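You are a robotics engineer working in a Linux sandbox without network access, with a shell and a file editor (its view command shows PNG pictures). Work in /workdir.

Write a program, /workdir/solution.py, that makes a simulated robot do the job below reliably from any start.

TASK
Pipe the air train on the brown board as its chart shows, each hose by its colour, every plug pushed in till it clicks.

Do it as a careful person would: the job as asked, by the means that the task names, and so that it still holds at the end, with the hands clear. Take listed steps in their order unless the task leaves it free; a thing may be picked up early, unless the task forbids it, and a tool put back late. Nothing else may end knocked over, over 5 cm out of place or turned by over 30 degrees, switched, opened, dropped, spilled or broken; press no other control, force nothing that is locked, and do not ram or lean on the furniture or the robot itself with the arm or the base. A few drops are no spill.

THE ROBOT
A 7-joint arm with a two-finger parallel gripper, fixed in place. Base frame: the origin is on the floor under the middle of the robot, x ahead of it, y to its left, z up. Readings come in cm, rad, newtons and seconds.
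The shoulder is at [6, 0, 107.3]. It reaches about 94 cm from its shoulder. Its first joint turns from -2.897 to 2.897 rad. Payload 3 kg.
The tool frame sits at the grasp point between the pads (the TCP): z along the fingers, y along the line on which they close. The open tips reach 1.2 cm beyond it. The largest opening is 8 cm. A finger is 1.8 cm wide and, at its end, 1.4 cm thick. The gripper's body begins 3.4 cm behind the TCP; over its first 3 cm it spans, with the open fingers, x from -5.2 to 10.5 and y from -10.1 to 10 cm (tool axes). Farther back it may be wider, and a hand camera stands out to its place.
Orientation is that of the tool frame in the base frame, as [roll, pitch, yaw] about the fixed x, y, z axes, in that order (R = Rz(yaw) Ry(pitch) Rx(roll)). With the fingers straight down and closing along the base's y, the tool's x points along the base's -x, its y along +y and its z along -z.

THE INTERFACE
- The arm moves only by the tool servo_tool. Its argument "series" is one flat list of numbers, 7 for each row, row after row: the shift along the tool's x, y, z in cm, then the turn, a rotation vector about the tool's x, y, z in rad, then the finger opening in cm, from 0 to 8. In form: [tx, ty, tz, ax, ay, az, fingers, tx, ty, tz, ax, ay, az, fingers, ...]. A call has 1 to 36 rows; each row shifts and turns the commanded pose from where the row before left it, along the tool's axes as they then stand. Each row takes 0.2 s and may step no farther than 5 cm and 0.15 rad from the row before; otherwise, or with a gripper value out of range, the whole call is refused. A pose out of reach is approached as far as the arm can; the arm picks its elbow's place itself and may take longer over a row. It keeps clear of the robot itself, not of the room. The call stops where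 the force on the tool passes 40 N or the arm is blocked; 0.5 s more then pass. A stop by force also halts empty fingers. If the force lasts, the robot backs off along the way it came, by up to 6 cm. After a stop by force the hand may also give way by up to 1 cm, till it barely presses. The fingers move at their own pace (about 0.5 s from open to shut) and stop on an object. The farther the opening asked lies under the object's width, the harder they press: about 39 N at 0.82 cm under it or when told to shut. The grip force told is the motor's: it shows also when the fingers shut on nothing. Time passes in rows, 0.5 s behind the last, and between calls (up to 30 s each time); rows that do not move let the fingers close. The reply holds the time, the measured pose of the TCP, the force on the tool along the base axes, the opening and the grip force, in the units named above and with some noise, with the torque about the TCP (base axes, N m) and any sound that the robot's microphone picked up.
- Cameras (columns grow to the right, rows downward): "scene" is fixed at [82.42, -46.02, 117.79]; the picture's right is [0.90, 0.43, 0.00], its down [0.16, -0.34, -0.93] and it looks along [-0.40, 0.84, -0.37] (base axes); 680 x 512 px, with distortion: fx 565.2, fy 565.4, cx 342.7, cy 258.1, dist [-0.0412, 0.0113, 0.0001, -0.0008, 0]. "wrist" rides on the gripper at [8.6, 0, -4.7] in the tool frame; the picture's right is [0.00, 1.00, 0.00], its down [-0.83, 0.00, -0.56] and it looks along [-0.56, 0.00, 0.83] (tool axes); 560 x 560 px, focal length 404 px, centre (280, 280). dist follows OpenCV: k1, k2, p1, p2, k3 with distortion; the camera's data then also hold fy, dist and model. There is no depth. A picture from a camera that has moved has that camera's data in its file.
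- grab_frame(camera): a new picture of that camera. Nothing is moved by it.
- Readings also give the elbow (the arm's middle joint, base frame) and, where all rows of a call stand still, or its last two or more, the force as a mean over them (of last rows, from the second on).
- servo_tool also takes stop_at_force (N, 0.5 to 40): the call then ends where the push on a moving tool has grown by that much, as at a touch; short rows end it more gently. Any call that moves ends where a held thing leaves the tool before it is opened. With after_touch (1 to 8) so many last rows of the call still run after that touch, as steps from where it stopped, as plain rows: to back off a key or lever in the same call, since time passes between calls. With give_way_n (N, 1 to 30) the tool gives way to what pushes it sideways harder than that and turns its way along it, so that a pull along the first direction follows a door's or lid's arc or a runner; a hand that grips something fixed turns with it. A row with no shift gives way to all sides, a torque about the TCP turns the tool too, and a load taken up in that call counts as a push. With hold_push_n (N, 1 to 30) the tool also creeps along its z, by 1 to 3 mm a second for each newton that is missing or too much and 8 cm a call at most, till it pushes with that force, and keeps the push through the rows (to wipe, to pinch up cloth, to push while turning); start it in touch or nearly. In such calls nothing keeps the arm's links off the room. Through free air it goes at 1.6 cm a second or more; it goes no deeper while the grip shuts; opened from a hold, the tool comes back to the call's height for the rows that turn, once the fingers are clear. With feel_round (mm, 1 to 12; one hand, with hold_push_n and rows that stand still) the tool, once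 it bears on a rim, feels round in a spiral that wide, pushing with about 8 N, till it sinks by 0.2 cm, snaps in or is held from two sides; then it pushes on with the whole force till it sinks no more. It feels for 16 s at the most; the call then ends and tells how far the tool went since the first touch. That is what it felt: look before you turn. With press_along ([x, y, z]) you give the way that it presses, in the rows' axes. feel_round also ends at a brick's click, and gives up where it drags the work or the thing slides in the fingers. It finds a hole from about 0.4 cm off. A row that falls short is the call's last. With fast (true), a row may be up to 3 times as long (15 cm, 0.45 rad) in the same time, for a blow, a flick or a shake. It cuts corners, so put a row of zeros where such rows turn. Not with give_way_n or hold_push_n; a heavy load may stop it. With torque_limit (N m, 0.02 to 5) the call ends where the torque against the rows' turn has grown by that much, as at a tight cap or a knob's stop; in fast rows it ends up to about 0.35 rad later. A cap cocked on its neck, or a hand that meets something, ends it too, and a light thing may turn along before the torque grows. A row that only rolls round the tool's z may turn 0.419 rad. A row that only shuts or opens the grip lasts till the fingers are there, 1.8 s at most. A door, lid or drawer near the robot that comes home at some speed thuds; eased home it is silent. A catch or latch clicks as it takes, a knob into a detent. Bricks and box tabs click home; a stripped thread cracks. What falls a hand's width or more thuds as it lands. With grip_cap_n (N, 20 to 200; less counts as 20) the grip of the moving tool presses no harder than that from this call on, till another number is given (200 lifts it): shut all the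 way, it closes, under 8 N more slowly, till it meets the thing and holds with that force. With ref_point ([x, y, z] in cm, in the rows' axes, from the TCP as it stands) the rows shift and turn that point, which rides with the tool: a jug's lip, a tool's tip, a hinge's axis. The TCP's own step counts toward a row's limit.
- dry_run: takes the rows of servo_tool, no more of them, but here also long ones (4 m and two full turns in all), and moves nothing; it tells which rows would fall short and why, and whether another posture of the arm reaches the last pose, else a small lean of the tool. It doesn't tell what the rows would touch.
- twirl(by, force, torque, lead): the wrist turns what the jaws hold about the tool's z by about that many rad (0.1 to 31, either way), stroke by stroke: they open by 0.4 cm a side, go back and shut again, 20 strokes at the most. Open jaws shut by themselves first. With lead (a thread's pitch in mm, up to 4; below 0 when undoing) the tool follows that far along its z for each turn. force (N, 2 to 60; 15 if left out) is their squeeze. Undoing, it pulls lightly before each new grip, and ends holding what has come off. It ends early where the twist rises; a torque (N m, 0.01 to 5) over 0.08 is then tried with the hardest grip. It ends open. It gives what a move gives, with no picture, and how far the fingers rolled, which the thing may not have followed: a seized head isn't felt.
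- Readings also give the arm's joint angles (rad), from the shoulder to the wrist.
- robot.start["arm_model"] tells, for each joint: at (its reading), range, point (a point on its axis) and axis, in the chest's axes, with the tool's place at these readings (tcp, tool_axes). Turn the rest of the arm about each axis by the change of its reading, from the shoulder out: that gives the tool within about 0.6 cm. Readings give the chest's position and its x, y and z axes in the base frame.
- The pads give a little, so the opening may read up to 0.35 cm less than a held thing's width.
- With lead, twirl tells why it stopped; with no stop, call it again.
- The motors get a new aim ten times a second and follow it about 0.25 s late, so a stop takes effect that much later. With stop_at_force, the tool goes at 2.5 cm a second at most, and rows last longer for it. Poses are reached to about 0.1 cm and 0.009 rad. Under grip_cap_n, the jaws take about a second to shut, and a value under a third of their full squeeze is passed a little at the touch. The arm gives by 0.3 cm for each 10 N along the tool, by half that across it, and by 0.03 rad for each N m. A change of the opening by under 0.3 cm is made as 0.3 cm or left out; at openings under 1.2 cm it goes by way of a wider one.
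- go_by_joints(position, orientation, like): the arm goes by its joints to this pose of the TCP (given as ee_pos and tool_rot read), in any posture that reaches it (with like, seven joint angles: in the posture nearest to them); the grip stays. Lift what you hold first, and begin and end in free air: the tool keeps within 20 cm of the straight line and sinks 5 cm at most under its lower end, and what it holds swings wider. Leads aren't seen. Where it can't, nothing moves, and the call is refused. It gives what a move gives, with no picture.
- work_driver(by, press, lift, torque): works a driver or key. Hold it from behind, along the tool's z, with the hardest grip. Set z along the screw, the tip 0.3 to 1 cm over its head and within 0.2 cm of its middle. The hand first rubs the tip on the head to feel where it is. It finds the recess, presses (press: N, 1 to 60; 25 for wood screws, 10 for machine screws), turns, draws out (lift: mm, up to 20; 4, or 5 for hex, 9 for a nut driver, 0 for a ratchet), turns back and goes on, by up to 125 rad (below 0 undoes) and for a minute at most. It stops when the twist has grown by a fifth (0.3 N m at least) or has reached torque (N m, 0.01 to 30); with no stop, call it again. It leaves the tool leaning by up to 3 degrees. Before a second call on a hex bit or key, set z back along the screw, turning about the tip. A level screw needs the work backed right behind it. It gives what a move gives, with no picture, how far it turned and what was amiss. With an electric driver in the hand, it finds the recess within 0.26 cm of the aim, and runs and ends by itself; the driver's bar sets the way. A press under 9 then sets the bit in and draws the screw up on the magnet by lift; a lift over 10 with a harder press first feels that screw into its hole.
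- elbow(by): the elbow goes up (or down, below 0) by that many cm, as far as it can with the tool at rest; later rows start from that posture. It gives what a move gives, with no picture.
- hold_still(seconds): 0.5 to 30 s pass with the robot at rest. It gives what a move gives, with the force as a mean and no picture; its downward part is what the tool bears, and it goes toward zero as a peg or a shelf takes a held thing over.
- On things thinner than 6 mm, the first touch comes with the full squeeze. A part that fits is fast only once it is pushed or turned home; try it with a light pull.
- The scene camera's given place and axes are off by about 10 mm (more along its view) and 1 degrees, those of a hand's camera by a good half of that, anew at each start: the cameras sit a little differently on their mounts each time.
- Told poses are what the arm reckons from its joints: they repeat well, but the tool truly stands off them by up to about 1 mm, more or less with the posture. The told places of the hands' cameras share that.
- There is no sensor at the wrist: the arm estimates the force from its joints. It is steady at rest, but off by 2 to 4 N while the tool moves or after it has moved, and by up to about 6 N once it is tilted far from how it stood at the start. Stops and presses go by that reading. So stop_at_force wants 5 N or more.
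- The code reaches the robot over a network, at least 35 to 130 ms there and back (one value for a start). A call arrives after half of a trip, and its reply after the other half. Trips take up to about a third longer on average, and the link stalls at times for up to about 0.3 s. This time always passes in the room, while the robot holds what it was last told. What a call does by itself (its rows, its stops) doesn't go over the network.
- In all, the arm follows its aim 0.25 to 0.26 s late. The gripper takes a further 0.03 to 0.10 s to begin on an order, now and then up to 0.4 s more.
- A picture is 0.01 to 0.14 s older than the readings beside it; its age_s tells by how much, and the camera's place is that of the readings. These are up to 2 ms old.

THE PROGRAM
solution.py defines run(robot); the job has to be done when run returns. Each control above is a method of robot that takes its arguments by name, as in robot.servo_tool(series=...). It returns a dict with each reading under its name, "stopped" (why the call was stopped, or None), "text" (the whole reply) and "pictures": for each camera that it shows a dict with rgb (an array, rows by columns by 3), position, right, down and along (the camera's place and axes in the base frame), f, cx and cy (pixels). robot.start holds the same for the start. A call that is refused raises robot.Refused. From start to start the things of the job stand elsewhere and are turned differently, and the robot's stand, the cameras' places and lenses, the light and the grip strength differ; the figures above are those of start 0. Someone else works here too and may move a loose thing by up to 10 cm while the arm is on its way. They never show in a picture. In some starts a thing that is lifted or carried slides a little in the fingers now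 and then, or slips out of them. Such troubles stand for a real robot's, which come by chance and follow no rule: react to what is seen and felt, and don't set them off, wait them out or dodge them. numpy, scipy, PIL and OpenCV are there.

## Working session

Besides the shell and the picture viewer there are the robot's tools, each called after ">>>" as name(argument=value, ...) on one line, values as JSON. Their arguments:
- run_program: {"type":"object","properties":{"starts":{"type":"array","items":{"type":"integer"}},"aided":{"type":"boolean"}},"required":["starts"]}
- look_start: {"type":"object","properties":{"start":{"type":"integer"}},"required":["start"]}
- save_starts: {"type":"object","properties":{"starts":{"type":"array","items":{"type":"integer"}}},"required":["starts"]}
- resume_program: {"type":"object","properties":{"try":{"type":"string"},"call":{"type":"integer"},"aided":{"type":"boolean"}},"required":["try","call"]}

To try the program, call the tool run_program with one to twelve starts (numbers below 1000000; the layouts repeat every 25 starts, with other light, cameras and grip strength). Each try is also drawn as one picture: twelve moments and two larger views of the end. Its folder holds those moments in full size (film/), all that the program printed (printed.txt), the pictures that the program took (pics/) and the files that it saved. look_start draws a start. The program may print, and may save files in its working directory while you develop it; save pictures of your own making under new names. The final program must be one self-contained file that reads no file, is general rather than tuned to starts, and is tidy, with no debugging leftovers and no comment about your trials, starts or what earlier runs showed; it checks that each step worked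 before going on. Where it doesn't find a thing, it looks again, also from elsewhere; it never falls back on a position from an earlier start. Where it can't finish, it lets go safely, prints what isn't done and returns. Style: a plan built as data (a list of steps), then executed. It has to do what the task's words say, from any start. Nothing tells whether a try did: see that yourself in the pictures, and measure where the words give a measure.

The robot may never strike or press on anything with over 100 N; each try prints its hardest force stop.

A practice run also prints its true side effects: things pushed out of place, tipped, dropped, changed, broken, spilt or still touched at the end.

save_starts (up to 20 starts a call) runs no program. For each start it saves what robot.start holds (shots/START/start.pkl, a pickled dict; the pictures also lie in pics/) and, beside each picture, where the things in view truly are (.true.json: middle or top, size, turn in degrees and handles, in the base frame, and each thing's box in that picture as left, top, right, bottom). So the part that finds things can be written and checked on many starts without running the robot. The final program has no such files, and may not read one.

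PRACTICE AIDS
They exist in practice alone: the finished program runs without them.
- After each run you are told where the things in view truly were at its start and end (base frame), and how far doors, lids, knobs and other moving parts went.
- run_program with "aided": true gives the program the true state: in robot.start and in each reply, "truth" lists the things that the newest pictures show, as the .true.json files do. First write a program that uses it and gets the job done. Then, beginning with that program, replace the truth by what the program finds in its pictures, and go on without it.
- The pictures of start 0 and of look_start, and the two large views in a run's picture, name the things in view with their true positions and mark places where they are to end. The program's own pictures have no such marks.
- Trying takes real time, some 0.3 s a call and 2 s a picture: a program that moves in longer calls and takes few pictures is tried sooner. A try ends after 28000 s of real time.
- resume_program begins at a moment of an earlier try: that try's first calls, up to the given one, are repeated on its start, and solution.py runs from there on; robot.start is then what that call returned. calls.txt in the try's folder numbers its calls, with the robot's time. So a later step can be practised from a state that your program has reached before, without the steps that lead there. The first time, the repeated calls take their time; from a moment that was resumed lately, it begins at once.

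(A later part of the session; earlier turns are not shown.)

```bash
cd /workdir; cat dev/src/d_view.py dev/src/e_plugs.py
```

```text
# ---------------------------------------------------------------- pictures

# Hue and its leeway in degrees, least saturation, and the mix of R, G, B that is zero on grey.
PAINTS = {"red": (1, 9, 0.36, (1, -0.5, -0.5)), "yellow": (43, 10, 0.45, (0.5, 0.5, -1)),
          "green": (131, 20, 0.30, (-0.5, 1, -0.5)), "blue": (224, 10, 0.42, (-0.5, -0.5, 1)),
          "brass": (33, 9, 0.75, (0.5, 0.5, -1))}


def ramp(x, at, width):
    return np.clip((x - at) / width + 0.5, 0, 1)


def sample(image, uv):
    return map_coordinates(image, [uv[..., 1], uv[..., 0]], order=1, mode="nearest")


def white_of(rgb):
    """The colour that grey things have in this picture."""
    pixels = rgb[::4, ::4].reshape(-1, 3).astype(float)
    top = pixels.max(1)
    grey = pixels[(np.ptp(pixels, axis=1) < 0.25 * top) & (top > 60) & (top < 240)]
    return np.median(grey / grey.mean(1, keepdims=True), 0) * np.median(grey)


def told_pose(picture):
    axes = np.column_stack([picture[k] for k in ("right", "down", "along")])
    return Pose(np.array(picture["position"], float), Rot.from_matrix(axes).as_matrix())


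class View:
    """A picture of the hand camera, with the camera's true pose and the tool's."""

    def __init__(self, picture, camera, tool, opening):
        self.rgb, self.camera, self.tool, self.opening = picture["rgb"], camera, tool, opening
        self.focal, self.centre = picture["f"], np.array([picture["cx"], picture["cy"]]) - 0.5
        self._paint, self._chroma, self._thickness, self._foreign = {}, {}, {}, {}

    def project(self, points):
        """Pixels and depths."""
        local = (points - self.camera.p) @ self.camera.R
        depth = np.maximum(local[..., 2], 0.01)
        return self.centre + self.focal * local[..., :2] / depth[..., None], depth

    def rays(self, uv):
        return np.concatenate([(uv - self.centre) / self.focal, np.ones_like(uv[..., :1])], -1) @ self.camera.R.T

    @cached_property
    def balanced(self):
        return cv2.GaussianBlur(self.rgb.astype(np.float32), (0, 0), 0.7) / white_of(self.rgb).astype(np.float32)

    @cached_property
    def hsv(self):
        return cv2.split(cv2.cvtColor(self.balanced, cv2.COLOR_RGB2HSV))

    @cached_property
    def horizon(self):
        """For every fourth pixel, the depth at which a finger or a unit blocks the sight."""
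        rows, columns = self.rgb.shape[:2]
        rays = self.rays(np.stack(np.meshgrid(np.arange(0, columns, 4), np.arange(0, rows, 4)), -1) + 1.5)
        nearest = np.full(rays.shape[:2], np.inf)
        for boxes, pose in [(OPAQUE, Pose(np.zeros(3), np.eye(3))), (finger_boxes(self.opening), self.tool)]:
            eye, slopes = (self.camera.p - pose.p) @ pose.R, 1 / (rays @ pose.R + 1e-9)
            for box in np.reshape(boxes, (-1, 3, 2)):
                a, b = (box[:, 0] - eye) * slopes, (box[:, 1] - eye) * slopes
                enter, leave = np.minimum(a, b).max(-1), np.maximum(a, b).min(-1)
                nearest = np.where((enter < leave) & (enter > 0), np.minimum(nearest, enter), nearest)
        return nearest

    def sight(self, points):
        """Pixels and depths of the points, and whether each is in plain view."""
        uv, depth = self.project(points)
        inside = (uv > 1).all(-1) & (uv < np.array(self.rgb.shape[1::-1]) - 2).all(-1) & (depth > 2)
        cell = (uv * inside[..., None] / 4).astype(int)
        return uv, depth, inside & (depth < self.horizon[cell[..., 1], cell[..., 0]] + 0.5)

    def paint(self, colour):
        """How surely each pixel has that colour, from 0 to 1."""
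        if colour not in self._paint:
            hue, saturation, value = self.hsv
            if colour == "black":
                self._paint[colour] = ramp(-value, -0.52, 0.16) * ramp(-saturation * value, -0.11, 0.06)
            else:
                middle, leeway, least, _ = PAINTS[colour]
                off = np.abs((hue - middle + 180) % 360 - 180)
                self._paint[colour] = ramp(-off, -leeway, 6) * ramp(saturation, least, 0.2) * ramp(value, 0.08, 0.06)
            if colour == "brass":
                self._paint[colour] = np.maximum(self._paint[colour], self.paint("yellow"))
        return self._paint[colour]

    def chroma(self, colour):
        """A picture that steps down evenly across the outline of a thing of that colour."""
        if colour not in self._chroma:
            mix = PAINTS[colour][3] if colour in PAINTS else (-0.25, -0.25, -0.25)
            self._chroma[colour] = self.balanced @ np.array(mix, np.float32)
        return self._chroma[colour]

    def thickness(self, colour):
        """Each pixel's distance from the outline of that colour's patches; below zero outside them."""
        if colour not in self._thickness:
            mask = (self.paint(colour) > 0.4).astype(np.uint8)
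            inside, outside = (cv2.distanceTransform(part, cv2.DIST_L2, 5) for part in (mask, 1 - mask))
            self._thickness[colour] = inside - np.minimum(outside, 999) + 1 - mask
        return self._thickness[colour]

    def foreign(self, colour):
        """How surely a hose of another colour covers each pixel."""
        if colour not in self._foreign:
            others = np.max([self.paint(other) for other in [*PAINTS, "black"] if other not in (colour, "brass")], axis=0)
            self._foreign[colour] = cv2.dilate(others, np.ones((3, 3)))
        return self._foreign[colour]


# ---------------------------------------------------------------- finding the board

def find_rings(view):
    """Pixel centres of the sockets: brass rings round a dark hole, on a white face."""
    image = view.balanced
    warmth = (image[..., 0] - image[..., 2]) / (image[..., 0] + image[..., 2] + 0.14)
    mask = ((warmth > 0.16) & (image.mean(2) > 0.28)).astype(np.uint8)
    outlines, family = cv2.findContours(mask, cv2.RETR_CCOMP, cv2.CHAIN_APPROX_NONE)
    angles, radii = np.linspace(0, 2 * np.pi, 48, endpoint=False), np.linspace(0, 1.5, 61)
    blue, centres = np.ascontiguousarray(image[..., 2]), []
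    for outline, (_, _, child, parent) in zip(outlines, family[0] if outlines else []):
        if parent >= 0 or child < 0 or not 20 < len(outline) < 300:
            continue
        centre, (a, b), slant = cv2.fitEllipse(outline)
        if min(a, b) < 0.3 * max(a, b) or abs(cv2.contourArea(outline) / (np.pi * a * b / 4) - 1) > 0.12:
            continue
        spokes = np.c_[a / 2 * np.cos(angles), b / 2 * np.sin(angles)] @ turn(UP * np.radians(slant))[:2, :2].T
        light = sample(blue, centre + spokes[:, None] * radii[:, None])
        white, brass = np.median(light[:, 54:58]), np.median(light[:, 33:37])
        if np.median(light[:, :8]) > 0.6 * white or white < 1.4 * brass:
            continue
        half = (white + brass) / 2
        step = 35 + np.argmax(light[:, 35:] > half, axis=1)
        k = np.flatnonzero(step > 35)
        if len(k) >= 44:
            before, after = light[k, step[k] - 1], light[k, step[k]]
            rim = centre + spokes[k] * (radii[step[k] - 1] + 0.025 * (half - before) / (after - before))[:, None]
            centres.append(cv2.fitEllipse(rim.astype(np.float32))[0])
    return np.reshape(centres, (-1, 2))


def guess_board(view, shoulder):
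    """The board's pose from one picture of most of its sockets, or None."""
    row, rings = np.array(list(SOCKETS.values())), find_rings(view)
    if len(rings) < 6:
        return None
    rays, eye = view.rays(rings), view.camera.p
    spots = eye[:2] + rays[:, None, :2] * ((TABLE + row[:, 2] - eye[2]) / rays[:, None, 2])[..., None]
    best, pose = 5.5, None
    for (i, j), (a, b) in product(permutations(range(len(rings)), 2), combinations(range(len(row)), 2)):
        along = (spots[j, b] - spots[i, a]) / (row[b, 0] - row[a, 0])
        scale, first = np.linalg.norm(along), spots[i, a] - along * row[a, 0]
        if abs(scale - 1) > 0.07 or (first - shoulder[:2]) @ [-along[1], along[0]] < 0:
            continue
        misses = np.linalg.norm(spots - (first + row[:, :1] * along), axis=2).min(1)
        votes = np.exp(-(misses / 0.3) ** 2).sum()
        if votes > best:
            middle = row[:, 0].mean() * (along - unit(along))
            best, pose = votes, Pose(np.r_[first + middle, TABLE], frame(UP, np.r_[along, 0]))
    return pose


def match_rings(view, leeway):
    """The sockets that the view shows, and the pixel of each."""
    row, rings = np.array(list(SOCKETS.values())), find_rings(view)
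    misses = np.linalg.norm(np.cross(row - view.camera.p, unit(view.rays(rings))[:, None]), axis=2)
    near = misses.min(1) < leeway
    return row[misses.argmin(1)[near]], rings[near]


def calibrate(views):
    """Corrections to the camera's mount and to the board's pose, from the sockets in several views."""
    seen = [(view, *match_rings(view, 1.8)) for view in views]

    def misses(x):
        out = [x[:3] / 0.6 * 0.3, x[3:6] / 0.012 * 0.3, x[8:9] / 0.5 * 0.3]
        for view, sockets, pixels in seen:
            camera = compose(view.camera, Pose(x[:3], turn(x[3:6])))
            local = (sockets @ turn(UP * x[9]).T + x[6:9] - camera.p) @ camera.R
            out.append((view.centre + view.focal * local[:, :2] / local[:, 2:] - pixels).ravel())
        return np.concatenate(out)

    fit = least_squares(misses, np.zeros(10), loss="soft_l1", f_scale=0.5)
    if sum(len(pixels) for _, _, pixels in seen) < 25 or np.median(np.abs(fit.fun)) > 1.5:
        raise Trouble("the sockets in the pictures don't agree")
    return Pose(fit.x[:3], turn(fit.x[3:6])), Pose(fit.x[6:9], turn(UP * fit.x[9]))


# ---------------------------------------------------------------- finding plugs and hoses

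def stencil(backs, sides):
    return np.array([(back, side) for back in backs for side in sides], float)


# Spots on and round a plug's picture (back from the tip, sideways), and what they should show.
LOOKS = [("brass", True, 0.2, stencil([0.2, 0.6, 1.0], [0])),
         ("either", False, 0.15, np.r_[stencil([0.3, 0.8], [-0.6, 0.6]), stencil([-0.55], [-0.2, 0.2])]),
         ("own", True, 0.35, stencil([1.7, 2.3, 2.9, 3.5], [-0.52, 0, 0.52])),
         ("own", False, 0.15, np.r_[stencil([1.9, 2.6, 3.3], [-1.1, 1.1]), stencil([4.35, 5.0], [-0.8, 0.8])]),
         ("own", True, 0.15, stencil([4.2, 4.8, 5.5, 6.2], [0]))]


def sphere(count):
    z = np.linspace(-1, 1, count + 2)[1:-1]
    angle = np.arange(count) * np.pi * (3 - np.sqrt(5))
    return np.c_[np.sqrt(1 - z * z) * np.cos(angle), np.sqrt(1 - z * z) * np.sin(angle), z]


def likeness(views, colour, tips, axes):
    """How much each of these places looks like a plug of that colour, from 0 to 1."""
    tips, axes = np.atleast_2d(tips, axes)
    total = np.zeros(len(tips))
    for kind, present, weight, spots in LOOKS:
        agree, seen = np.full(len(tips), 0.05), np.full(len(tips), 0.1)
        for view in views:
            sideways = unit(np.cross(axes, tips - view.camera.p))
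            uv, _, clear = view.sight(tips[:, None] - spots[:, :1] * axes[:, None] + spots[:, 1:] * sideways[:, None])
            wanted = {"brass": ["brass"], "own": [colour], "either": ["brass", colour]}[kind]
            shown = np.max([sample(view.paint(c), uv) for c in wanted], axis=0)
            agree += (clear * (shown if present else 1 - shown)).mean(1)
            seen += clear.mean(1)
        total += weight * np.log(0.05 + 0.95 * agree / seen)
    return np.exp(total)


def carve(views, colour, box, least, step=0.35):
    """Points of the box at which all views that see them show the colour, and how thick it is there."""
    points = lattice(box, step)
    thick, seen = np.zeros((2, len(points)))
    for view in views:
        uv, depth, clear = view.sight(points)
        here = sample(view.thickness(colour), uv) * depth / view.focal
        keep = ~clear | (here > least)
        points, thick, seen = points[keep], (thick + clear * np.minimum(here, 0.8))[keep], (seen + clear)[keep]
    keep = (seen >= min(2, len(views))) & (gap(points, OPAQUE) > 0)
    return points[keep], (thick / np.maximum(seen, 1))[keep]


def peaks(points, values, apart, most):
    """The points of highest value that lie no closer together than apart."""
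    points, out = points[np.argsort(-values)], []
    while len(points) and len(out) < most:
        out.append(points[0])
        points = points[np.linalg.norm(points - points[0], axis=1) > apart]
    return np.reshape(out, (-1, 3))


def outline(plug, view):
    """Points on the plug's outline in this view, their outward directions, and which are brass."""
    sideways = unit(np.cross(plug.axis, plug.at(2.4) - view.camera.p))
    nearer = np.cross(plug.axis, sideways)
    rows = []
    for side in (-1, 1):
        rows += [(back, side * PIN_RADIUS, 0, side, True) for back in np.linspace(0.25, 1.0, 5)]
        rows += [(back, side * BODY_RADIUS, 0, side, False) for back in np.linspace(1.6, 3.5, 11)]
        rows += [(back, side * (0.505 - 0.125 * (back - BODY_END)), 0, side, False) for back in (4.1, 4.3, 4.5)]
        rows += [(0, side * w, 0.2, 0, True) for w in (0.03, 0.08, 0.13)]
        rows += [(PIN_END, side * w, 0.72, 0, False) for w in (0.42, 0.5, 0.58)]
    back, lateral, rim, side, brass = np.array(rows).T
    facing = np.sign((view.camera.p - plug.at(back)) @ plug.axis)
    bulge = -facing * np.sqrt(np.maximum(rim ** 2 - lateral ** 2, 0))
    points = plug.at(back) + lateral[:, None] * sideways + bulge[:, None] * nearer
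    return points, side[:, None] * sideways + (side == 0)[:, None] * plug.axis, brass > 0


def edges_near(plug, view, colour, reach):
    """Where the picture's edges lie next to the plug's outline: pixels, normals and their weights."""
    points, outward, brass = outline(plug, view)
    uv, depth, clear = view.sight(points)
    normals = unit(view.project(points + 0.1 * outward)[0] - uv)
    span = max(2.0, reach * view.focal / depth.mean())
    offsets = np.arange(-span - 1, span + 1.1, 0.5)
    lines = uv[:, None] + normals[:, None] * offsets[:, None]
    level = np.where(brass[:, None], sample(view.chroma("brass"), lines), sample(view.chroma(colour), lines))
    inside = np.where(brass, sample(view.paint("brass"), uv - normals * min(span, 4)),
                      sample(view.paint(colour), uv - normals * min(span, 4)))
    fall = level[:, :-2] - level[:, 2:]
    k, line = 1 + fall[:, 1:-1].argmax(1), np.arange(len(uv))
    before, top, after = fall[line, k - 1], fall[line, k], fall[line, k + 1]
    shift = offsets[k + 1] + 0.25 * np.clip((before - after) / np.minimum(before - 2 * top + after, -1e-6), -1, 1)
    weight = clear * (top >= np.maximum(before, after)) * ramp(top, 0.035, 0.05) * (0.4 + 0.6 * inside)
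    return uv + normals * shift[:, None], normals, weight


def fit_plug(views, colour, plug, prior=lambda plug: []):
    """The plug moved till its outline lies on the edges in the views, and the share of it that does."""
    for reach in (0.3, 0.2, 0.1, 0.05):
        edges = [edges_near(plug, view, colour, reach) for view in views]
        start, across = plug, frame(plug.axis, np.roll(plug.axis, 1) * [1, -1, 1] + 0.01)[:, :2]

        def shifted(x):
            axis = unit(start.axis + across @ x[3:])
            return Plug(start.at(2.4) + x[:3] + 2.4 * axis, axis)

        def misses(x):
            moved = shifted(x)
            return np.concatenate([weight * ((view.project(outline(moved, view)[0])[0] - uv) * normals).sum(1)
                                   for view, (uv, normals, weight) in zip(views, edges)] + [prior(moved), x * 1.5])

        fit = least_squares(misses, np.zeros(5), loss="cauchy", f_scale=0.5 + 3 * reach, max_nfev=8)
        plug = shifted(fit.x)
    weights = np.concatenate([weight for _, _, weight in edges])
    return plug, np.mean((weights > 0.25) & (np.abs(fit.fun[:len(weights)]) < weights))


def best_near(views, colour, plug, spread):
    """The most plug-like place round the given one, by a random search that narrows."""
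    random = np.random.default_rng(0)
    middle, axis = plug.at(2.4), plug.axis
    for scale in spread * 0.65 ** np.arange(5):
        axes = np.vstack([axis, unit(axis + random.normal(0, 0.4 * scale, (120, 3)))])
        middles = np.vstack([middle, middle + random.normal(0, scale, (120, 3))])
        top = np.argsort(-likeness(views, colour, middles + 2.4 * axes, axes))[:6]
        middle, axis = middles[top].mean(0), unit(axes[top].mean(0))
    return Plug(middle + 2.4 * axis, axis)


def find_plugs(views, colour, box):
    """The loose plugs of that colour whose bodies lie in the box, the clearest first."""
    points, thick = carve(views, colour, box, 0.3)
    for view in views:
        uv, depth, clear = view.sight(points)
        to_brass = cv2.distanceTransform((view.paint("brass") < 0.5).astype(np.uint8), cv2.DIST_L2, 3)
        thick = thick - 0.2 * (clear & (sample(to_brass, uv) * depth / view.focal > 2.2))
    axes = np.repeat(sphere(150), 3, axis=0)
    guesses = []
    for middle in peaks(points, thick, 0.9, 40):
        tips = middle + np.tile([2.0, 2.6, 3.2], 150)[:, None] * axes
        score = likeness(views, colour, tips, axes)
        guesses.append((score.max(), Plug(tips[score.argmax()], axes[score.argmax()])))
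    found = []
    for score, plug in sorted(guesses, key=lambda g: -g[0])[:10]:
        if score > 0.4 and all(np.linalg.norm(plug.at(2.6) - other.at(2.6)) > 1.1 for _, other in found):
            plug = fit_plug(views, colour, best_near(views, colour, plug, 0.4))[0]
            found.append((likeness(views, colour, *plug)[0], plug))
    plugs = []
    for score, plug in sorted(found, key=lambda f: -f[0]):
        if score > 0.68 and all(np.linalg.norm(plug.at(2.6) - other.at(2.6)) > 1.35 for other in plugs):
            plugs.append(plug)
    return plugs


def misfit(views, colour, points):
    """How badly each point fits the middle line of a hose of that colour, from 0 to 1."""
    total, seen = np.full(points.shape[:-1], 0.14), np.full(points.shape[:-1], 0.3)
    for view in views:
        uv, depth, clear = view.sight(points)
        thick = (sample(view.thickness(colour), uv) - 0.5) * depth / view.focal
        off = np.maximum(np.maximum(HOSE_RADIUS - thick, thick - 0.9), 0)
        weight = clear * (1 - 0.8 * sample(view.foreign(colour), uv))
        total += weight * off ** 2 / (off ** 2 + 0.3 ** 2)
        seen += weight
    return total / seen


BENDS = np.array([(size * np.cos(angle), size * np.sin(angle))
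                  for size, count in [(0, 1), (0.1, 6), (0.22, 10), (0.38, 14), (0.58, 18)]
                  for angle in np.linspace(0, 2 * np.pi, count, endpoint=False)])


def trace(views, colour, start, direction):
    """The hose's middle line from start on, a point for each cm, by a search that keeps its best tries."""
    lines = start + lattice((-0.15, 0.15) * 3, 0.15)[:, None]
    ways, costs = np.tile(direction, (len(lines), 1)), np.zeros(len(lines))
    least, best = 0.0, start[None]
    while lines.shape[1] <= HOSE_LENGTH and costs.min() < least + 4:
        across = unit(np.cross(ways, [0.01, 0.02, 1.0]))
        onward = unit(ways[:, None] + BENDS @ np.stack([across, np.cross(ways, across)], 1))
        points = lines[:, -1:] + onward
        sunk = np.maximum(0.25 - gap(points, OPAQUE + [BOARD, TABLE_TOP]), 0)
        total = costs[:, None] + misfit(views, colour, points) + misfit(views, colour, points - onward / 2) - 0.9
        total += 0.9 * (BENDS ** 2).sum(1) + 3 * sunk + 0.03 * np.clip(points[..., 2], 0, 1.2)
        i, j = np.unravel_index(np.argsort(total, axis=None)[:1500], total.shape)
        unlike = np.sort(np.unique(np.round(np.c_[points[i, j], onward[i, j]] / 0.2), axis=0, return_index=True)[1])
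        i, j = i[unlike[:120]], j[unlike[:120]]
        lines, ways, costs = np.concatenate([lines[i], points[i, j][:, None]], 1), onward[i, j], total[i, j]
        if costs[0] < least:
            least, best = costs[0], lines[0]
    return best


class End(namedtuple("End", "plug line")):
    """A loose plug (None where it doesn't show), and the hose's middle line from there on."""

    @property
    def balls(self):
        """Points along plug and hose, each with its radius."""
        rows = [(*point, HOSE_RADIUS) for point in self.line]
        for back, radius in [(0.3, 0.3), (1.9, 0.75), (2.6, 0.75), (3.3, 0.75), (4.2, 0.45)] if self.plug else []:
            rows.append((*self.plug.at(back), radius))
        return np.array(rows)

    @property
    def hang(self):
        """If this lying plug were held upright, where the other one would hang: to the right, ahead and up.

        The hose tends to the shape in which it lies, and the other plug's weight bends it.
        """
        steps = np.vstack([-self.plug.axis, np.diff(self.line, axis=0)])
        bearings = np.unwrap(np.arctan2(steps[:, 1], steps[:, 0]))
        rest = leans = bearings[0] - bearings[1:]
        if len(rest) < HOSE_LENGTH - 2:
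            return np.array([np.copysign(HANG_ASIDE, rest[:27][-1]), 0, -HANG_LOWER])
        lengths = np.r_[np.ones(len(rest) - 1), 2.4]
        for _ in range(100):
            moments = np.cumsum((lengths * np.sin(leans))[::-1])[::-1]
            leans = 0.7 * leans + 0.3 * (rest + np.cumsum(moments) / HOSE_STIFFNESS)
        hang = np.array([0.88 * lengths @ np.sin(leans), 0, lengths @ np.cos(leans) + 0.3])
        return np.clip(hang, (-8.5, 0, -12), (8.5, 0, -4))

    def moved(self, pose):
        return End(self.plug and self.plug.moved(pose), pose.p + self.line @ pose.R.T)


def find_line(views, colour, box):
    """The longest stretch of a hose of that colour that shows in the box."""
    points, _ = carve(views, colour, box, 0.12, 0.4)
    points = points[gap(points, OPAQUE + COLUMNS + [BOARD, CHART_STAND]) > 1.5]
    if colour == "black":
        inland = (points[:, 0] > TABLE_TOP[0] + 3) & (points[:, 1] > TABLE_TOP[2] + 2)
        points = points[inland & (np.linalg.norm(points - PUMP_OUTLET, axis=1) < HOSE_LENGTH - 5)]
    ways, lines = sphere(200), [points[:0]]
    for seed in peaks(points, -misfit(views, colour, points), 5.0, 3):
        way = ways[misfit(views, colour, seed + np.multiply.outer([-2, -1, 1, 2], ways)).sum(0).argmin()]
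        lines.append(np.vstack([trace(views, colour, seed, -way)[::-1], trace(views, colour, seed, way)[1:]]))
    return max(lines, key=lambda line: (misfit(views, colour, line) < 0.3).sum())


def find_ends(views, colour, box, solids, most):
    """The loose ends of that colour's hose in the box; failing that, a stretch of it without a plug."""
    ends = []
    for plug in find_plugs(views, colour, box):
        if len(ends) == most or gap(plug.at(2.6), solids) < 0.2:
            continue
        if ends:
            apart = np.linalg.norm(ends[0].line - plug.at(SLEEVE_END), axis=1)
            if apart[-3:].min() > 2 if len(apart) > HOSE_LENGTH - 2 else apart.min() < 1:
                continue
        line = trace(views, colour, plug.at(SLEEVE_END), -plug.axis)
        ends += [End(plug, line)] if len(line) > 8 else []
    if not ends and len(line := find_line(views, colour, box)) > 12:
        ends.append(End(None, line))
    return ends


def hidden_by(views, colour, ends):
    """About how many cm of a hose the one of that colour covers in the views."""
    points, hidden, seen = ends[0].line, 0.0, 0.1
    for view in views:
        uv, _, clear = view.sight(points)
        hidden, seen = hidden + clear * sample(view.paint(colour), uv), seen + clear
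    return (hidden / seen).sum()
```

```bash
cd /workdir; cat dev/src/f_arm.py dev/src/g_grasp.py dev/src/h_job.py
```

```text
# ---------------------------------------------------------------- moving

SAME = Pose(np.zeros(3), np.eye(3))
# The forearm as balls: how far back from the wrist, how far out along the wrist's axis, and the radius.
FOREARM = np.array([(0, 0, 5.5), (0, 7.5, 5.7), (9, 9, 3.7), (16, 7, 3.7), (22, 0, 6.5), (30, 0, 6.5)])


def placed(points, p, R):
    """Points given in the tool's axes, for one pose or for many."""
    return np.asarray(p)[..., None, :] + points @ np.swapaxes(R, -1, -2)


def rest_of(keys, here):
    """Of the key poses between the first and the last, those that still lie ahead."""
    apart = [np.linalg.norm(np.linspace(a.p, b.p, 9) - here.p, axis=1).min() for a, b in zip(keys, keys[1:])]
    return keys[1 + np.argmin(apart):-1]


class Arm:
    """The robot, with all poses in one working frame: first its base's, then the board's."""

    def __init__(self, robot):
        self.robot, self.reading = robot, robot.start
        self.mount, self.camera_offsets = SAME, []
        self.opening = 8.0
        self.arches, self.refused = {}, []
        self.work_in(SAME)

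    def work_in(self, origin):
        self.origin, self.kinematics = origin, Kinematics(self.robot.start, origin)
        self.solids = np.array([(-150, 150, -150, 150, 0, TABLE + 12)]) if origin is SAME else SOLIDS

    @property
    def pose(self):
        told = Pose(np.array(self.reading["ee_pos"]), Rot.from_euler("xyz", self.reading["tool_rot"]).as_matrix())
        return compose(inverse(self.origin), told)

    @property
    def joints(self):
        return np.array(self.reading["joint angles"])

    @property
    def width(self):
        return self.reading["opening"]

    def heard(self, sound):
        return any(line.startswith("heard") and sound in line for line in self.reading["text"].splitlines())

    def servo(self, rows, **options):
        """Runs rows of shifts and turns; true if nothing stopped them."""
        for first in range(0, len(rows), 36):
            series = [float(x) for row in rows[first:first + 36] for x in (*row, self.opening)]
            self.reading = self.robot.servo_tool(series=series, **options)
            if self.reading["stopped"]:
                return False
        return True

    def line(self, poses, step=2.0, **options):
        """Moves the tool straight from pose to pose; true if nothing stopped it."""
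        rows, at = [], self.pose
        for goal in poses:
            for pose in between(at, goal, step, 0.1):
                shift = compose(inverse(at), pose)
                rows.append([*shift.p, *Rot.from_matrix(shift.R).as_rotvec()])
                at = pose
        return self.servo(rows, **options)

    def grip(self, opening):
        if opening != self.opening:
            self.opening = opening
            self.servo([np.zeros(6)])

    def view(self):
        self.reading = self.robot.hold_still(seconds=0.6)
        picture = self.robot.grab_frame(camera="wrist")["pictures"]["wrist"]
        told = compose(inverse(self.origin), told_pose(picture))
        self.camera_offsets.append(compose(inverse(told), self.pose))
        offset = Pose(np.median([x.p for x in self.camera_offsets], 0),
                      Rot.from_matrix([x.R for x in self.camera_offsets]).mean().as_matrix())
        return View(picture, compose(told, self.mount), compose(told, offset), self.width)

    def arch_boxes(self, but=None, height=99):
        """Boxes round the hoses that stand up from the board, up to that height."""
        return [np.c_[np.r_[line.min(0)[:2] - 1.5, 0], np.minimum(line.max(0) + 1.5, [99, 99, height])].ravel()
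                for colour, line in self.arches.items() if colour != but]

    def link_room(self, Q, boxes):
        """For each posture, how far wrist and elbow keep from the workplace, and the forearm from these boxes too."""
        p, R, P, A = self.kinematics.forward(Q)
        wrist = p[:, None] - np.array([[13.5], [22]]) * R[:, None, :, 2]
        forearm = P[:, 5:6] - FOREARM[:, :1] * A[:, 4:5] + FOREARM[:, 1:2] * A[:, 5:6]
        return np.c_[gap(wrist, self.solids) - 5.5, gap(P[:, 3], self.solids) - 8.5,
                     gap(forearm, np.vstack([self.solids, *boxes])) - FOREARM[:, 2]].min(1)

    def path_room(self, Q, load, boxes):
        """For each posture, how far the whole arm and its load keep from the workplace and these boxes."""
        p, R, _, _ = self.kinematics.forward(Q)
        hand = placed(np.vstack([PALM[::3], finger_points(self.width)[::3], shell(WRIST_BOX, 6.0), *load]), p, R)
        return np.minimum(gap(hand, np.vstack([self.solids, *boxes])).min(1), self.link_room(Q, boxes))

    def is_free(self, q):
        """Whether a posture keeps clear of the joints' stops, the workplace and the plugs that stand in it."""
        return self.kinematics.margin(q) > 0.12 and self.link_room(q, self.arch_boxes(height=16)) > 0.5

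    def postures(self, pose):
        return list(filter(self.is_free, self.kinematics.postures(pose))) if self.kinematics.may_reach(pose) else []

    def entries(self, before, pose):
        """Free postures at the first pose from which the tool can go straight on to the second."""
        found = [self.kinematics.follow([before], q, q, True)[0][0] for q in self.postures(pose)]
        return [q for q in found if self.is_free(q) and np.linalg.norm(self.kinematics.forward(q)[0] - before.p) < 0.1]

    def paths(self, first, keys, lasts, steady=True):
        """Joint paths through the key poses with their costs, the cheapest first."""
        poses = [pose for a, b in zip(keys, keys[1:]) for pose in between(a, b, 4.0, 0.2)]
        found = []
        for last in lasts:
            count = max(1, int(np.abs(last - first).max() / 0.25 / len(poses)))
            fine = [x for a, b in zip([keys[0]] + poses, poses) for x in between(a, b, 4.0 / count, 0.2 / count)]
            found.append(self.kinematics.follow(fine, first, last, steady))
        return sorted(found, key=lambda path: path[1])

    def detours(self, goal):
        """Ways to the goal: straight, then ever farther round by the front and over the top."""
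        start = self.pose
        yield []
        if self.solids is SOLIDS:
            for front, height in [(-13, 14), (-17, 22), (99, 24), (-22, 34), (99, 44)]:
                yield [Pose(np.array([x.p[0], min(x.p[1], front), max(x.p[2], height)]), x.R) for x in (start, goal)]

    def travel(self, goal, ways=None, postures=None, load=(), hose=None):
        """Goes to the goal by the joints, on the first way that is clear of all but the hose that it holds.

        A held hose is kept steady if it can be. Where no way is clear, the arm may brush the standing hoses.
        """
        start, lasts = self.pose, (postures or self.postures(goal))[:8]
        for height, steady, way in product([99, 15], [True, False] if hose else [False], ways or self.detours(goal)):
            for Q, cost in self.paths(self.joints, [start, *way, goal], lasts, steady):
                Q = np.vstack([self.joints, Q])
                if cost > 400 or any(np.abs(Q[1:] - q).max(1).min() < 0.3 for q in self.refused):
                    continue
                room = self.path_room(Q, load, self.arch_boxes(hose, height))
                along = np.r_[0, np.cumsum(np.linalg.norm(np.diff(self.kinematics.forward(Q)[0], axis=0), axis=1))]
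                needed = np.minimum(room[0] + 0.1 * along, room[-1] + 0.1 * (along[-1] - along)) - 0.3
                if (room >= np.minimum(needed, 1.2)).all():
                    if not self._follow(Q, goal, np.clip(room - 0.8, 0.4, 2.0 if hose else 4.0)):
                        ways = ways and [rest_of([start, *keys, goal], self.pose) for keys in ways]
                        self.travel(goal, ways, postures, load, hose)
                    return
        raise NoWay("the arm finds no clear way to its next pose")

    def _follow(self, Q, goal, leeway):
        """Runs a joint path in a few straight pieces that stray no more than leeway; false if one was refused."""
        p, R, _, _ = self.kinematics.forward(Q)
        corners = np.array([[0, -10, -4], [0, 10, -4], [10, 0, -5], [0, 0, 2.0]])
        planned, i = placed(corners, p, R), 0
        while i < len(Q) - 1:
            j = i + 1
            while j + 1 < len(Q) and np.abs(Q[j + 1] - Q[i]).max() < 1.5:
                straight = placed(corners, *self.kinematics.forward(np.linspace(Q[i], Q[j + 1], j + 2 - i))[:2])
                if (np.linalg.norm(straight - planned[i:j + 2], axis=2).max(1) > leeway[i:j + 2]).any():
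                    break
                j += 1
            pose = compose(self.origin, goal if j == len(Q) - 1 else Pose(p[j], R[j]))
            try:
                self.reading = self.robot.go_by_joints(
                    position=pose.p.tolist(), orientation=Rot.from_matrix(pose.R).as_euler("xyz").tolist(),
                    like=Q[j].tolist())
            except self.robot.Refused:
                self.refused.append(Q[j])
                return False
            if self.reading["stopped"]:
                raise Trouble(f"a move ended early ({self.reading['stopped']})")
            i = j
        return True


# ---------------------------------------------------------------- grasps

# A plug is gripped slantwise, so that the same grip serves on the table and over a socket.
GRIP_BACK, GRIP_DEPTH, SLANT = 3.35, 0.85, np.radians(45)
HELD = Plug(np.array([GRIP_BACK - GRIP_DEPTH, 0, GRIP_BACK + GRIP_DEPTH]) / np.sqrt(2), unit([1, 0, 1]))
SLOTS = [(left[1] + right[0]) / 2 for left, right in zip(HEADS, HEADS[1:])]


class Grasp(namedtuple("Grasp", "pose way opening")):
    """Where the hand shuts, along which way it comes, and how far it is open till then."""

    @property
    def approach(self):
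        """From the side, the hand comes in on a slight downward slope."""
        return unit(self.way + 0.6 * self.pose.R[:, 2] * (self.way[2] > -0.5))

    @property
    def before(self):
        return Pose(self.pose.p - 6 * self.approach, self.pose.R)

    def room(self, solids):
        """How far the hand keeps from the solids while it comes in; the fingertips may skim them."""
        p = self.pose.p - np.multiply.outer([0, 3, 6], self.approach)
        fingers, palm = placed(finger_points(self.opening), p[:2], self.pose.R), placed(PALM, p, self.pose.R)
        if fingers[..., 2].min() < 0.03:
            return -1.0
        return min(gap(fingers + 0.6 * UP * (fingers[..., 2:] < 1), solids).min() + 0.4, gap(palm, solids).min())

    def clutter(self, balls):
        """How deep, in all, the fingers would dig into these balls or pinch them; the palm counts less."""
        local = (balls[:, :3] - self.pose.p + np.multiply.outer([0, 1, 2, 4], self.approach)[:, None]) @ self.pose.R
        jaws = [(-0.9, 0.9, -self.opening / 2, self.opening / 2, -3.4, 1.2), *finger_boxes(self.opening)]
        return sum(weight * np.maximum(balls[:, 3] + 0.1 - gap(local, boxes).min(0), 0).sum()
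                   for boxes, weight in [(jaws, 1.0), (PALM_BOXES, 0.1)])

    def hose_room(self, line):
        """How far the gripper's body keeps from the hose along that line."""
        fine = np.linspace(line[:-1], line[1:], 4)
        return gap((fine - self.pose.p) @ self.pose.R, PALM_BOXES).min() - HOSE_RADIUS

    def resembles(self, other):
        shift = compose(inverse(self.pose), other.pose)
        return np.linalg.norm(shift.p) < 1.2 and Rot.from_matrix(shift.R).magnitude() < 0.25


def grasp_at(point, axis, way, slant, depth, opening, camera=1):
    """The hand comes along way, leans by slant toward axis, and closes across both."""
    way = unit(way - axis * (way @ axis))
    R = frame(np.sin(slant) * axis + np.cos(slant) * way, camera * (np.cos(slant) * axis - np.sin(slant) * way))
    pose = Pose(point - depth * way, R)
    lowest = placed(finger_points(opening), *pose)[:, 2].min()
    return Grasp(Pose(pose.p + UP * np.clip(0.06 - lowest, 0, 0.3), R), way, opening)


def plug_grasp(plug, way, slant=SLANT, opening=3.4):
    return grasp_at(plug.at(GRIP_BACK), plug.axis, way, slant, GRIP_DEPTH, opening)


def skewed(plug, way, degrees):
    """The plug as jaws that are turned about way will straighten it."""
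    axis = turn(way * np.radians(degrees)) @ plug.axis
    return Plug(plug.at(GRIP_BACK) + GRIP_BACK * axis, axis)


def apart_from(balls, middle, axis):
    """The balls that aren't on the stretch of hose or plug through middle."""
    along = (balls[:, :3] - middle) @ axis
    aside = np.linalg.norm(balls[:, :3] - middle - np.outer(along, axis), axis=1)
    return balls[aside > 0.7 + 0.15 * np.abs(along)]


def ways_onto(axis):
    """Directions from which a hand might come onto something with this axis, each with a cost."""
    usual = -UP if abs(axis[2]) < 0.75 else heading(0)
    usual = unit(usual - axis * (usual @ axis))
    return [(turn(axis * np.radians(roll)) @ usual, abs(roll) / 20)
            for roll in (0, 6, -6, 12, -12, 20, -20, 30, -30, 40, -40, 55, -55, 70, -70, 90, -90)]


def upright(held, yaw, tip):
    """The tool pose that holds the plug tip down at that place, the hand facing along the heading."""
    R = frame(-UP, -heading(yaw)) @ frame(held.axis, np.array([1.0, 0, -1])).T
    return Pose(tip - R @ held.tip, R)


def hanging_place(socket, yaw, hang):
    """Where the other plug's middle comes to hang, if the hand seats one with that heading."""
    return SOCKETS[socket] + UP + turn(0.85 * yaw * UP) @ hang


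def hanging_cost(socket, other, yaw, hang):
    """How awkward it is to leave the hose's other end hanging there: best free and high before the units."""
    s, d, z = hanging_place(socket, yaw, hang)
    here, onward = SOCKETS[socket][0], np.sign(SOCKETS[other][0] - SOCKETS[socket][0])
    cost = 0.4 * max(0.0, (here - s) * onward) + 0.8 * np.clip(5.6 - z, -0.5, 2.5)
    cost += 3 * max(0.0, 4.8 - np.hypot(*hang[:2]))
    if s < HEADS[-1][1] + 1:
        left, right = sorted([s, here + 0.8 * (s - here)])
        slot = any(left - 1 < x < right + 1 for x in SLOTS) or s < HEADS[0][0]
        return cost + max(0.0, d + 5.0) * (2.5 if slot else 1.2)
    return cost + 0.6 * max(0.0, d + 3.0)


def lies_flat(ends):
    """Whether the hose lies on the table, as far as it isn't held up by an end that is fast."""
    line = ends[0].line[:20]
    return all(end.line[:, 2].min() > -1 for end in ends) and line[:, 2].max() < 3.2 and gap(line, BOARD).min() > 0.1


def sliding(pivot, angle, shift):
    """The level motion that turns by angle about pivot, then shifts."""
    spin = turn(UP * angle)
    return Pose(pivot + shift - spin @ pivot, spin)


# ---------------------------------------------------------------- what is known of the job, and looking

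# What the chart shows. The black hose's other end is fixed to the pump.
CHART = {"red": ("FLOW OUT", "FOAM IN"), "yellow": ("FOAM OUT", "TRAP IN"), "green": ("TRAP OUT", "METER IN"),
         "blue": ("DRYER OUT", "FLOW IN"), "black": ("DRYER IN",)}

# Views as (turned left, sloping down) in degrees, the best first.
FROM_ABOVE = [(0, 68), (-35, 58), (35, 58), (20, 80), (-20, 80), (60, 60), (-60, 60), (0, 50), (-25, 42), (25, 42)]
FROM_FRONT = [(0, 25), (-28, 25), (28, 25), (-14, 40), (14, 40), (0, 50), (-40, 40), (40, 40)]
STATIONS = [np.array([s, d, 0.0]) for s, d in [(-22, -9), (5, -11), (30, -11), (55, -4)]]


def seat(socket):
    return Plug(SOCKETS[socket] - PIN_END * UP, -UP)


def balls_of(ends):
    return np.vstack([np.zeros((0, 4))] + [end.balls for end in ends])


class Watcher:
    """Finds the board and the hoses, and keeps track of which plugs are in."""

    def __init__(self, robot):
        self.arm = Arm(robot)
        self.seated = set()
        self.ends = {colour: [] for colour in CHART}
        self.hanging = dict.fromkeys(CHART)
        self.under = set()

    def free_sockets(self, colour):
        return [socket for socket in CHART[colour] if socket not in self.seated]

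    def anchor(self, colour):
        """Where one end of the hose is fast, or None."""
        fast = [SOCKETS[socket] for socket in CHART[colour] if socket in self.seated]
        return PUMP_OUTLET if colour == "black" else fast[0] if fast else None

    def obstacles(self):
        """The workplace with the plugs that stand in it."""
        standing = [(s - r, s + r, -r, r, z, z + height) for s, _, z in map(SOCKETS.get, self.seated)
                    for r, height in [(0.8, 2.4), (0.45, 3.4), (0.05, 8.0)]]
        return np.vstack([SOLIDS, *standing])

    def look_from(self, pose):
        """A view from that pose, or None where the hand has no room or the arm can't get there."""
        arm = self.arm
        if gap(placed(np.vstack([PALM, finger_points(8)]), *pose), np.vstack([arm.solids, *arm.arch_boxes()])).min() < 1.5:
            return None
        try:
            arm.travel(pose)
        except NoWay:
            return None
        return arm.view()

    def look_round(self, target, angles, distance, count=3):
        self.arm.grip(8.0)
        views = []
        for yaw, slope in np.radians(angles):
            direction = np.cos(slope) * heading(yaw) - np.sin(slope) * UP
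            poses = (look_pose(target, direction, distance * farther, -heading(yaw)) for farther in (1, 1.25))
            views += islice(filter(None, map(self.look_from, poses)), 1)
            if len(views) == count:
                break
        return views

    def find_board(self):
        """Finds the row of sockets, and from it the board's frame."""
        arm = self.arm
        arm.work_in(SAME)
        scene, shoulder = told_pose(arm.robot.start["pictures"]["scene"]), arm.kinematics.shoulder
        aim = scene.p + scene.R[:, 2] * (TABLE + 6 - scene.p[2]) / scene.R[2, 2]
        bearing = np.arctan2(*(aim - shoulder)[1::-1])
        for reach, swing in product((57, 45, 68), (0, -0.4, 0.4, -0.8, 0.8, -1.3, 1.3, -1.8, 1.8)):
            out = heading(bearing + swing - np.pi / 2)
            view = self.look_from(look_pose(np.r_[shoulder[:2], TABLE + 10] + reach * out, 0.35 * out - UP, 38, -out))
            if board := view and guess_board(view, shoulder):
                return arm.work_in(board)
        raise Trouble("the board's sockets are not to be seen")

    def measure_board(self):
        """Refines the board's frame, and finds how the hand camera sits on its mount."""
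        arm, views = self.arm, []
        arm.mount = SAME
        for s, yaw, slope, distance in [(18, 0, 75, 36), (6, -50, 62, 26), (12, 60, 75, 31), (30, 50, 62, 26),
                                        (24, -60, 75, 31), (28, 0, 42, 24), (18, 0, 50, 32), (7, 0, 42, 24)]:
            views += self.look_round(np.array([s, 0, 10.0]), [(yaw, slope)], distance)
        arm.mount, correction = calibrate(views)
        arm.work_in(compose(arm.origin, correction))

    def sight(self, colour, views, box):
        """Notes the hose's loose ends, if the views show any of it in the box."""
        ends = find_ends(views, colour, box, self.obstacles(), len(self.free_sockets(colour)))
        anchor = self.anchor(colour)
        if ends and not ends[0].plug and anchor is not None:
            first, last = np.linalg.norm(ends[0].line[[0, -1], :2] - anchor[:2], axis=1)
            ends = [End(None, ends[0].line[::1 if first > last else -1])]
        self.ends[colour] = ends or self.ends[colour]
        return ends

    def find_hoses(self):
        """Notes where each hose lies, and which lies under which."""
        views = [view for station in STATIONS for view in self.look_round(station, FROM_ABOVE, 38, 2)]
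        found = [colour for colour in CHART if self.sight(colour, views, (*TABLE_TOP[:3], 22, 0.3, 2.4))]
        hidden = {(a, b): hidden_by(views, b, self.ends[a]) for a, b in permutations(found, 2) if b != "black"}
        self.under = {(a, b) for a, b in hidden if hidden[a, b] > hidden.get((b, a), 9) + 0.3}

    def order(self):
        """The colours as listed, but a hose that lies on another before that one."""
        left, order = list(CHART), []
        while left:
            order.append(min(left, key=lambda colour: any((colour, other) in self.under for other in left)))
            left.remove(order[-1])
        return order

    def locate(self, colour):
        """Looks for the hose's loose ends, first where they were, then everywhere. Returns the views."""
        if self.hanging[colour] is not None:
            s, _, z = self.hanging[colour]
            views = self.look_round(np.array([s, -3.5, max(z, 3) + 2]), FROM_FRONT, 23)
            self.confirm(colour, views)
            if any(end.plug for end in self.sight(colour, views, (s - 9, s + 9, -13, 3, 0.3, 15))):
                return views
        anchor = self.anchor(colour)
        targets = [self.middle(colour)] if self.ends[colour] else [] if anchor is None else [anchor]
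        targets += sorted(STATIONS, key=lambda station: np.linalg.norm(station - (targets + STATIONS)[0]))
        for target in targets:
            for _ in range(3):
                views = self.look_round(target, FROM_ABOVE, 33)
                box = (target[0] - 24, target[0] + 24, TABLE_TOP[2] - 2, target[1] + 22, 0.3, 16)
                ends = self.sight(colour, views, box)
                if not ends or np.linalg.norm(self.middle(colour) - target) < (9 if ends[0].plug else 3):
                    break
                target = self.middle(colour)
            if ends:
                for other in CHART:
                    if other != colour and (np.linalg.norm(balls_of(self.ends[other])[:, :3] - target, axis=1) < 16).any():
                        self.sight(other, views, (*box[:5], 2.7))
                return views
        raise Trouble(f"the {colour} hose is not to be seen")

    def middle(self, colour):
        """The middle of the loose part of a hose, as last seen."""
        points = np.vstack([End(end.plug, end.line[:16 if end.plug else None]).balls[:, :3] for end in self.ends[colour]])
        return np.clip((points.min(0) + points.max(0)) / 2, (TABLE_TOP[0], TABLE_TOP[2], 0), (TABLE_TOP[1], 15, 10))

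    def stands(self, colour, socket, views):
        """Whether the views show a plug of that colour fully home in the socket; None if they don't show the place."""
        views = [view for view in views if view.sight(seat(socket).at(np.array([1.8, 4.5])))[2].all()]
        if len(views) < 2:
            return None
        plug, _ = fit_plug(views, colour, seat(socket))
        return likeness(views, colour, *plug)[0] > 0.5 and np.linalg.norm(plug.at(2.4) - seat(socket).at(2.4)) < 0.35

    def confirm(self, colour, views):
        """Checks that the hose's plugs which have clicked still stand in their sockets."""
        for socket in self.seated & set(CHART[colour]):
            if self.stands(colour, socket, views) not in (None, True):
                self.note_out(colour, socket)
                raise Trouble(f"the {colour} plug doesn't stand in {socket}")

    def note_in(self, colour, socket, hanging):
        """Notes a seated plug, and where the hose's other one hangs if that is still loose."""
        other = self.anchor(colour) if hanging is None else hanging
        self.seated.add(socket)
        self.ends[colour], self.hanging[colour] = [], hanging
        self.arm.arches[colour] = arch(SOCKETS[socket] + 3.4 * UP, other + 3 * UP)

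    def note_out(self, colour, socket):
        self.seated.discard(socket)
        self.ends[colour], self.hanging[colour] = [End(None, SOCKETS[socket][None])], None
        if self.anchor(colour) is None:
            self.arm.arches.pop(colour, None)
```

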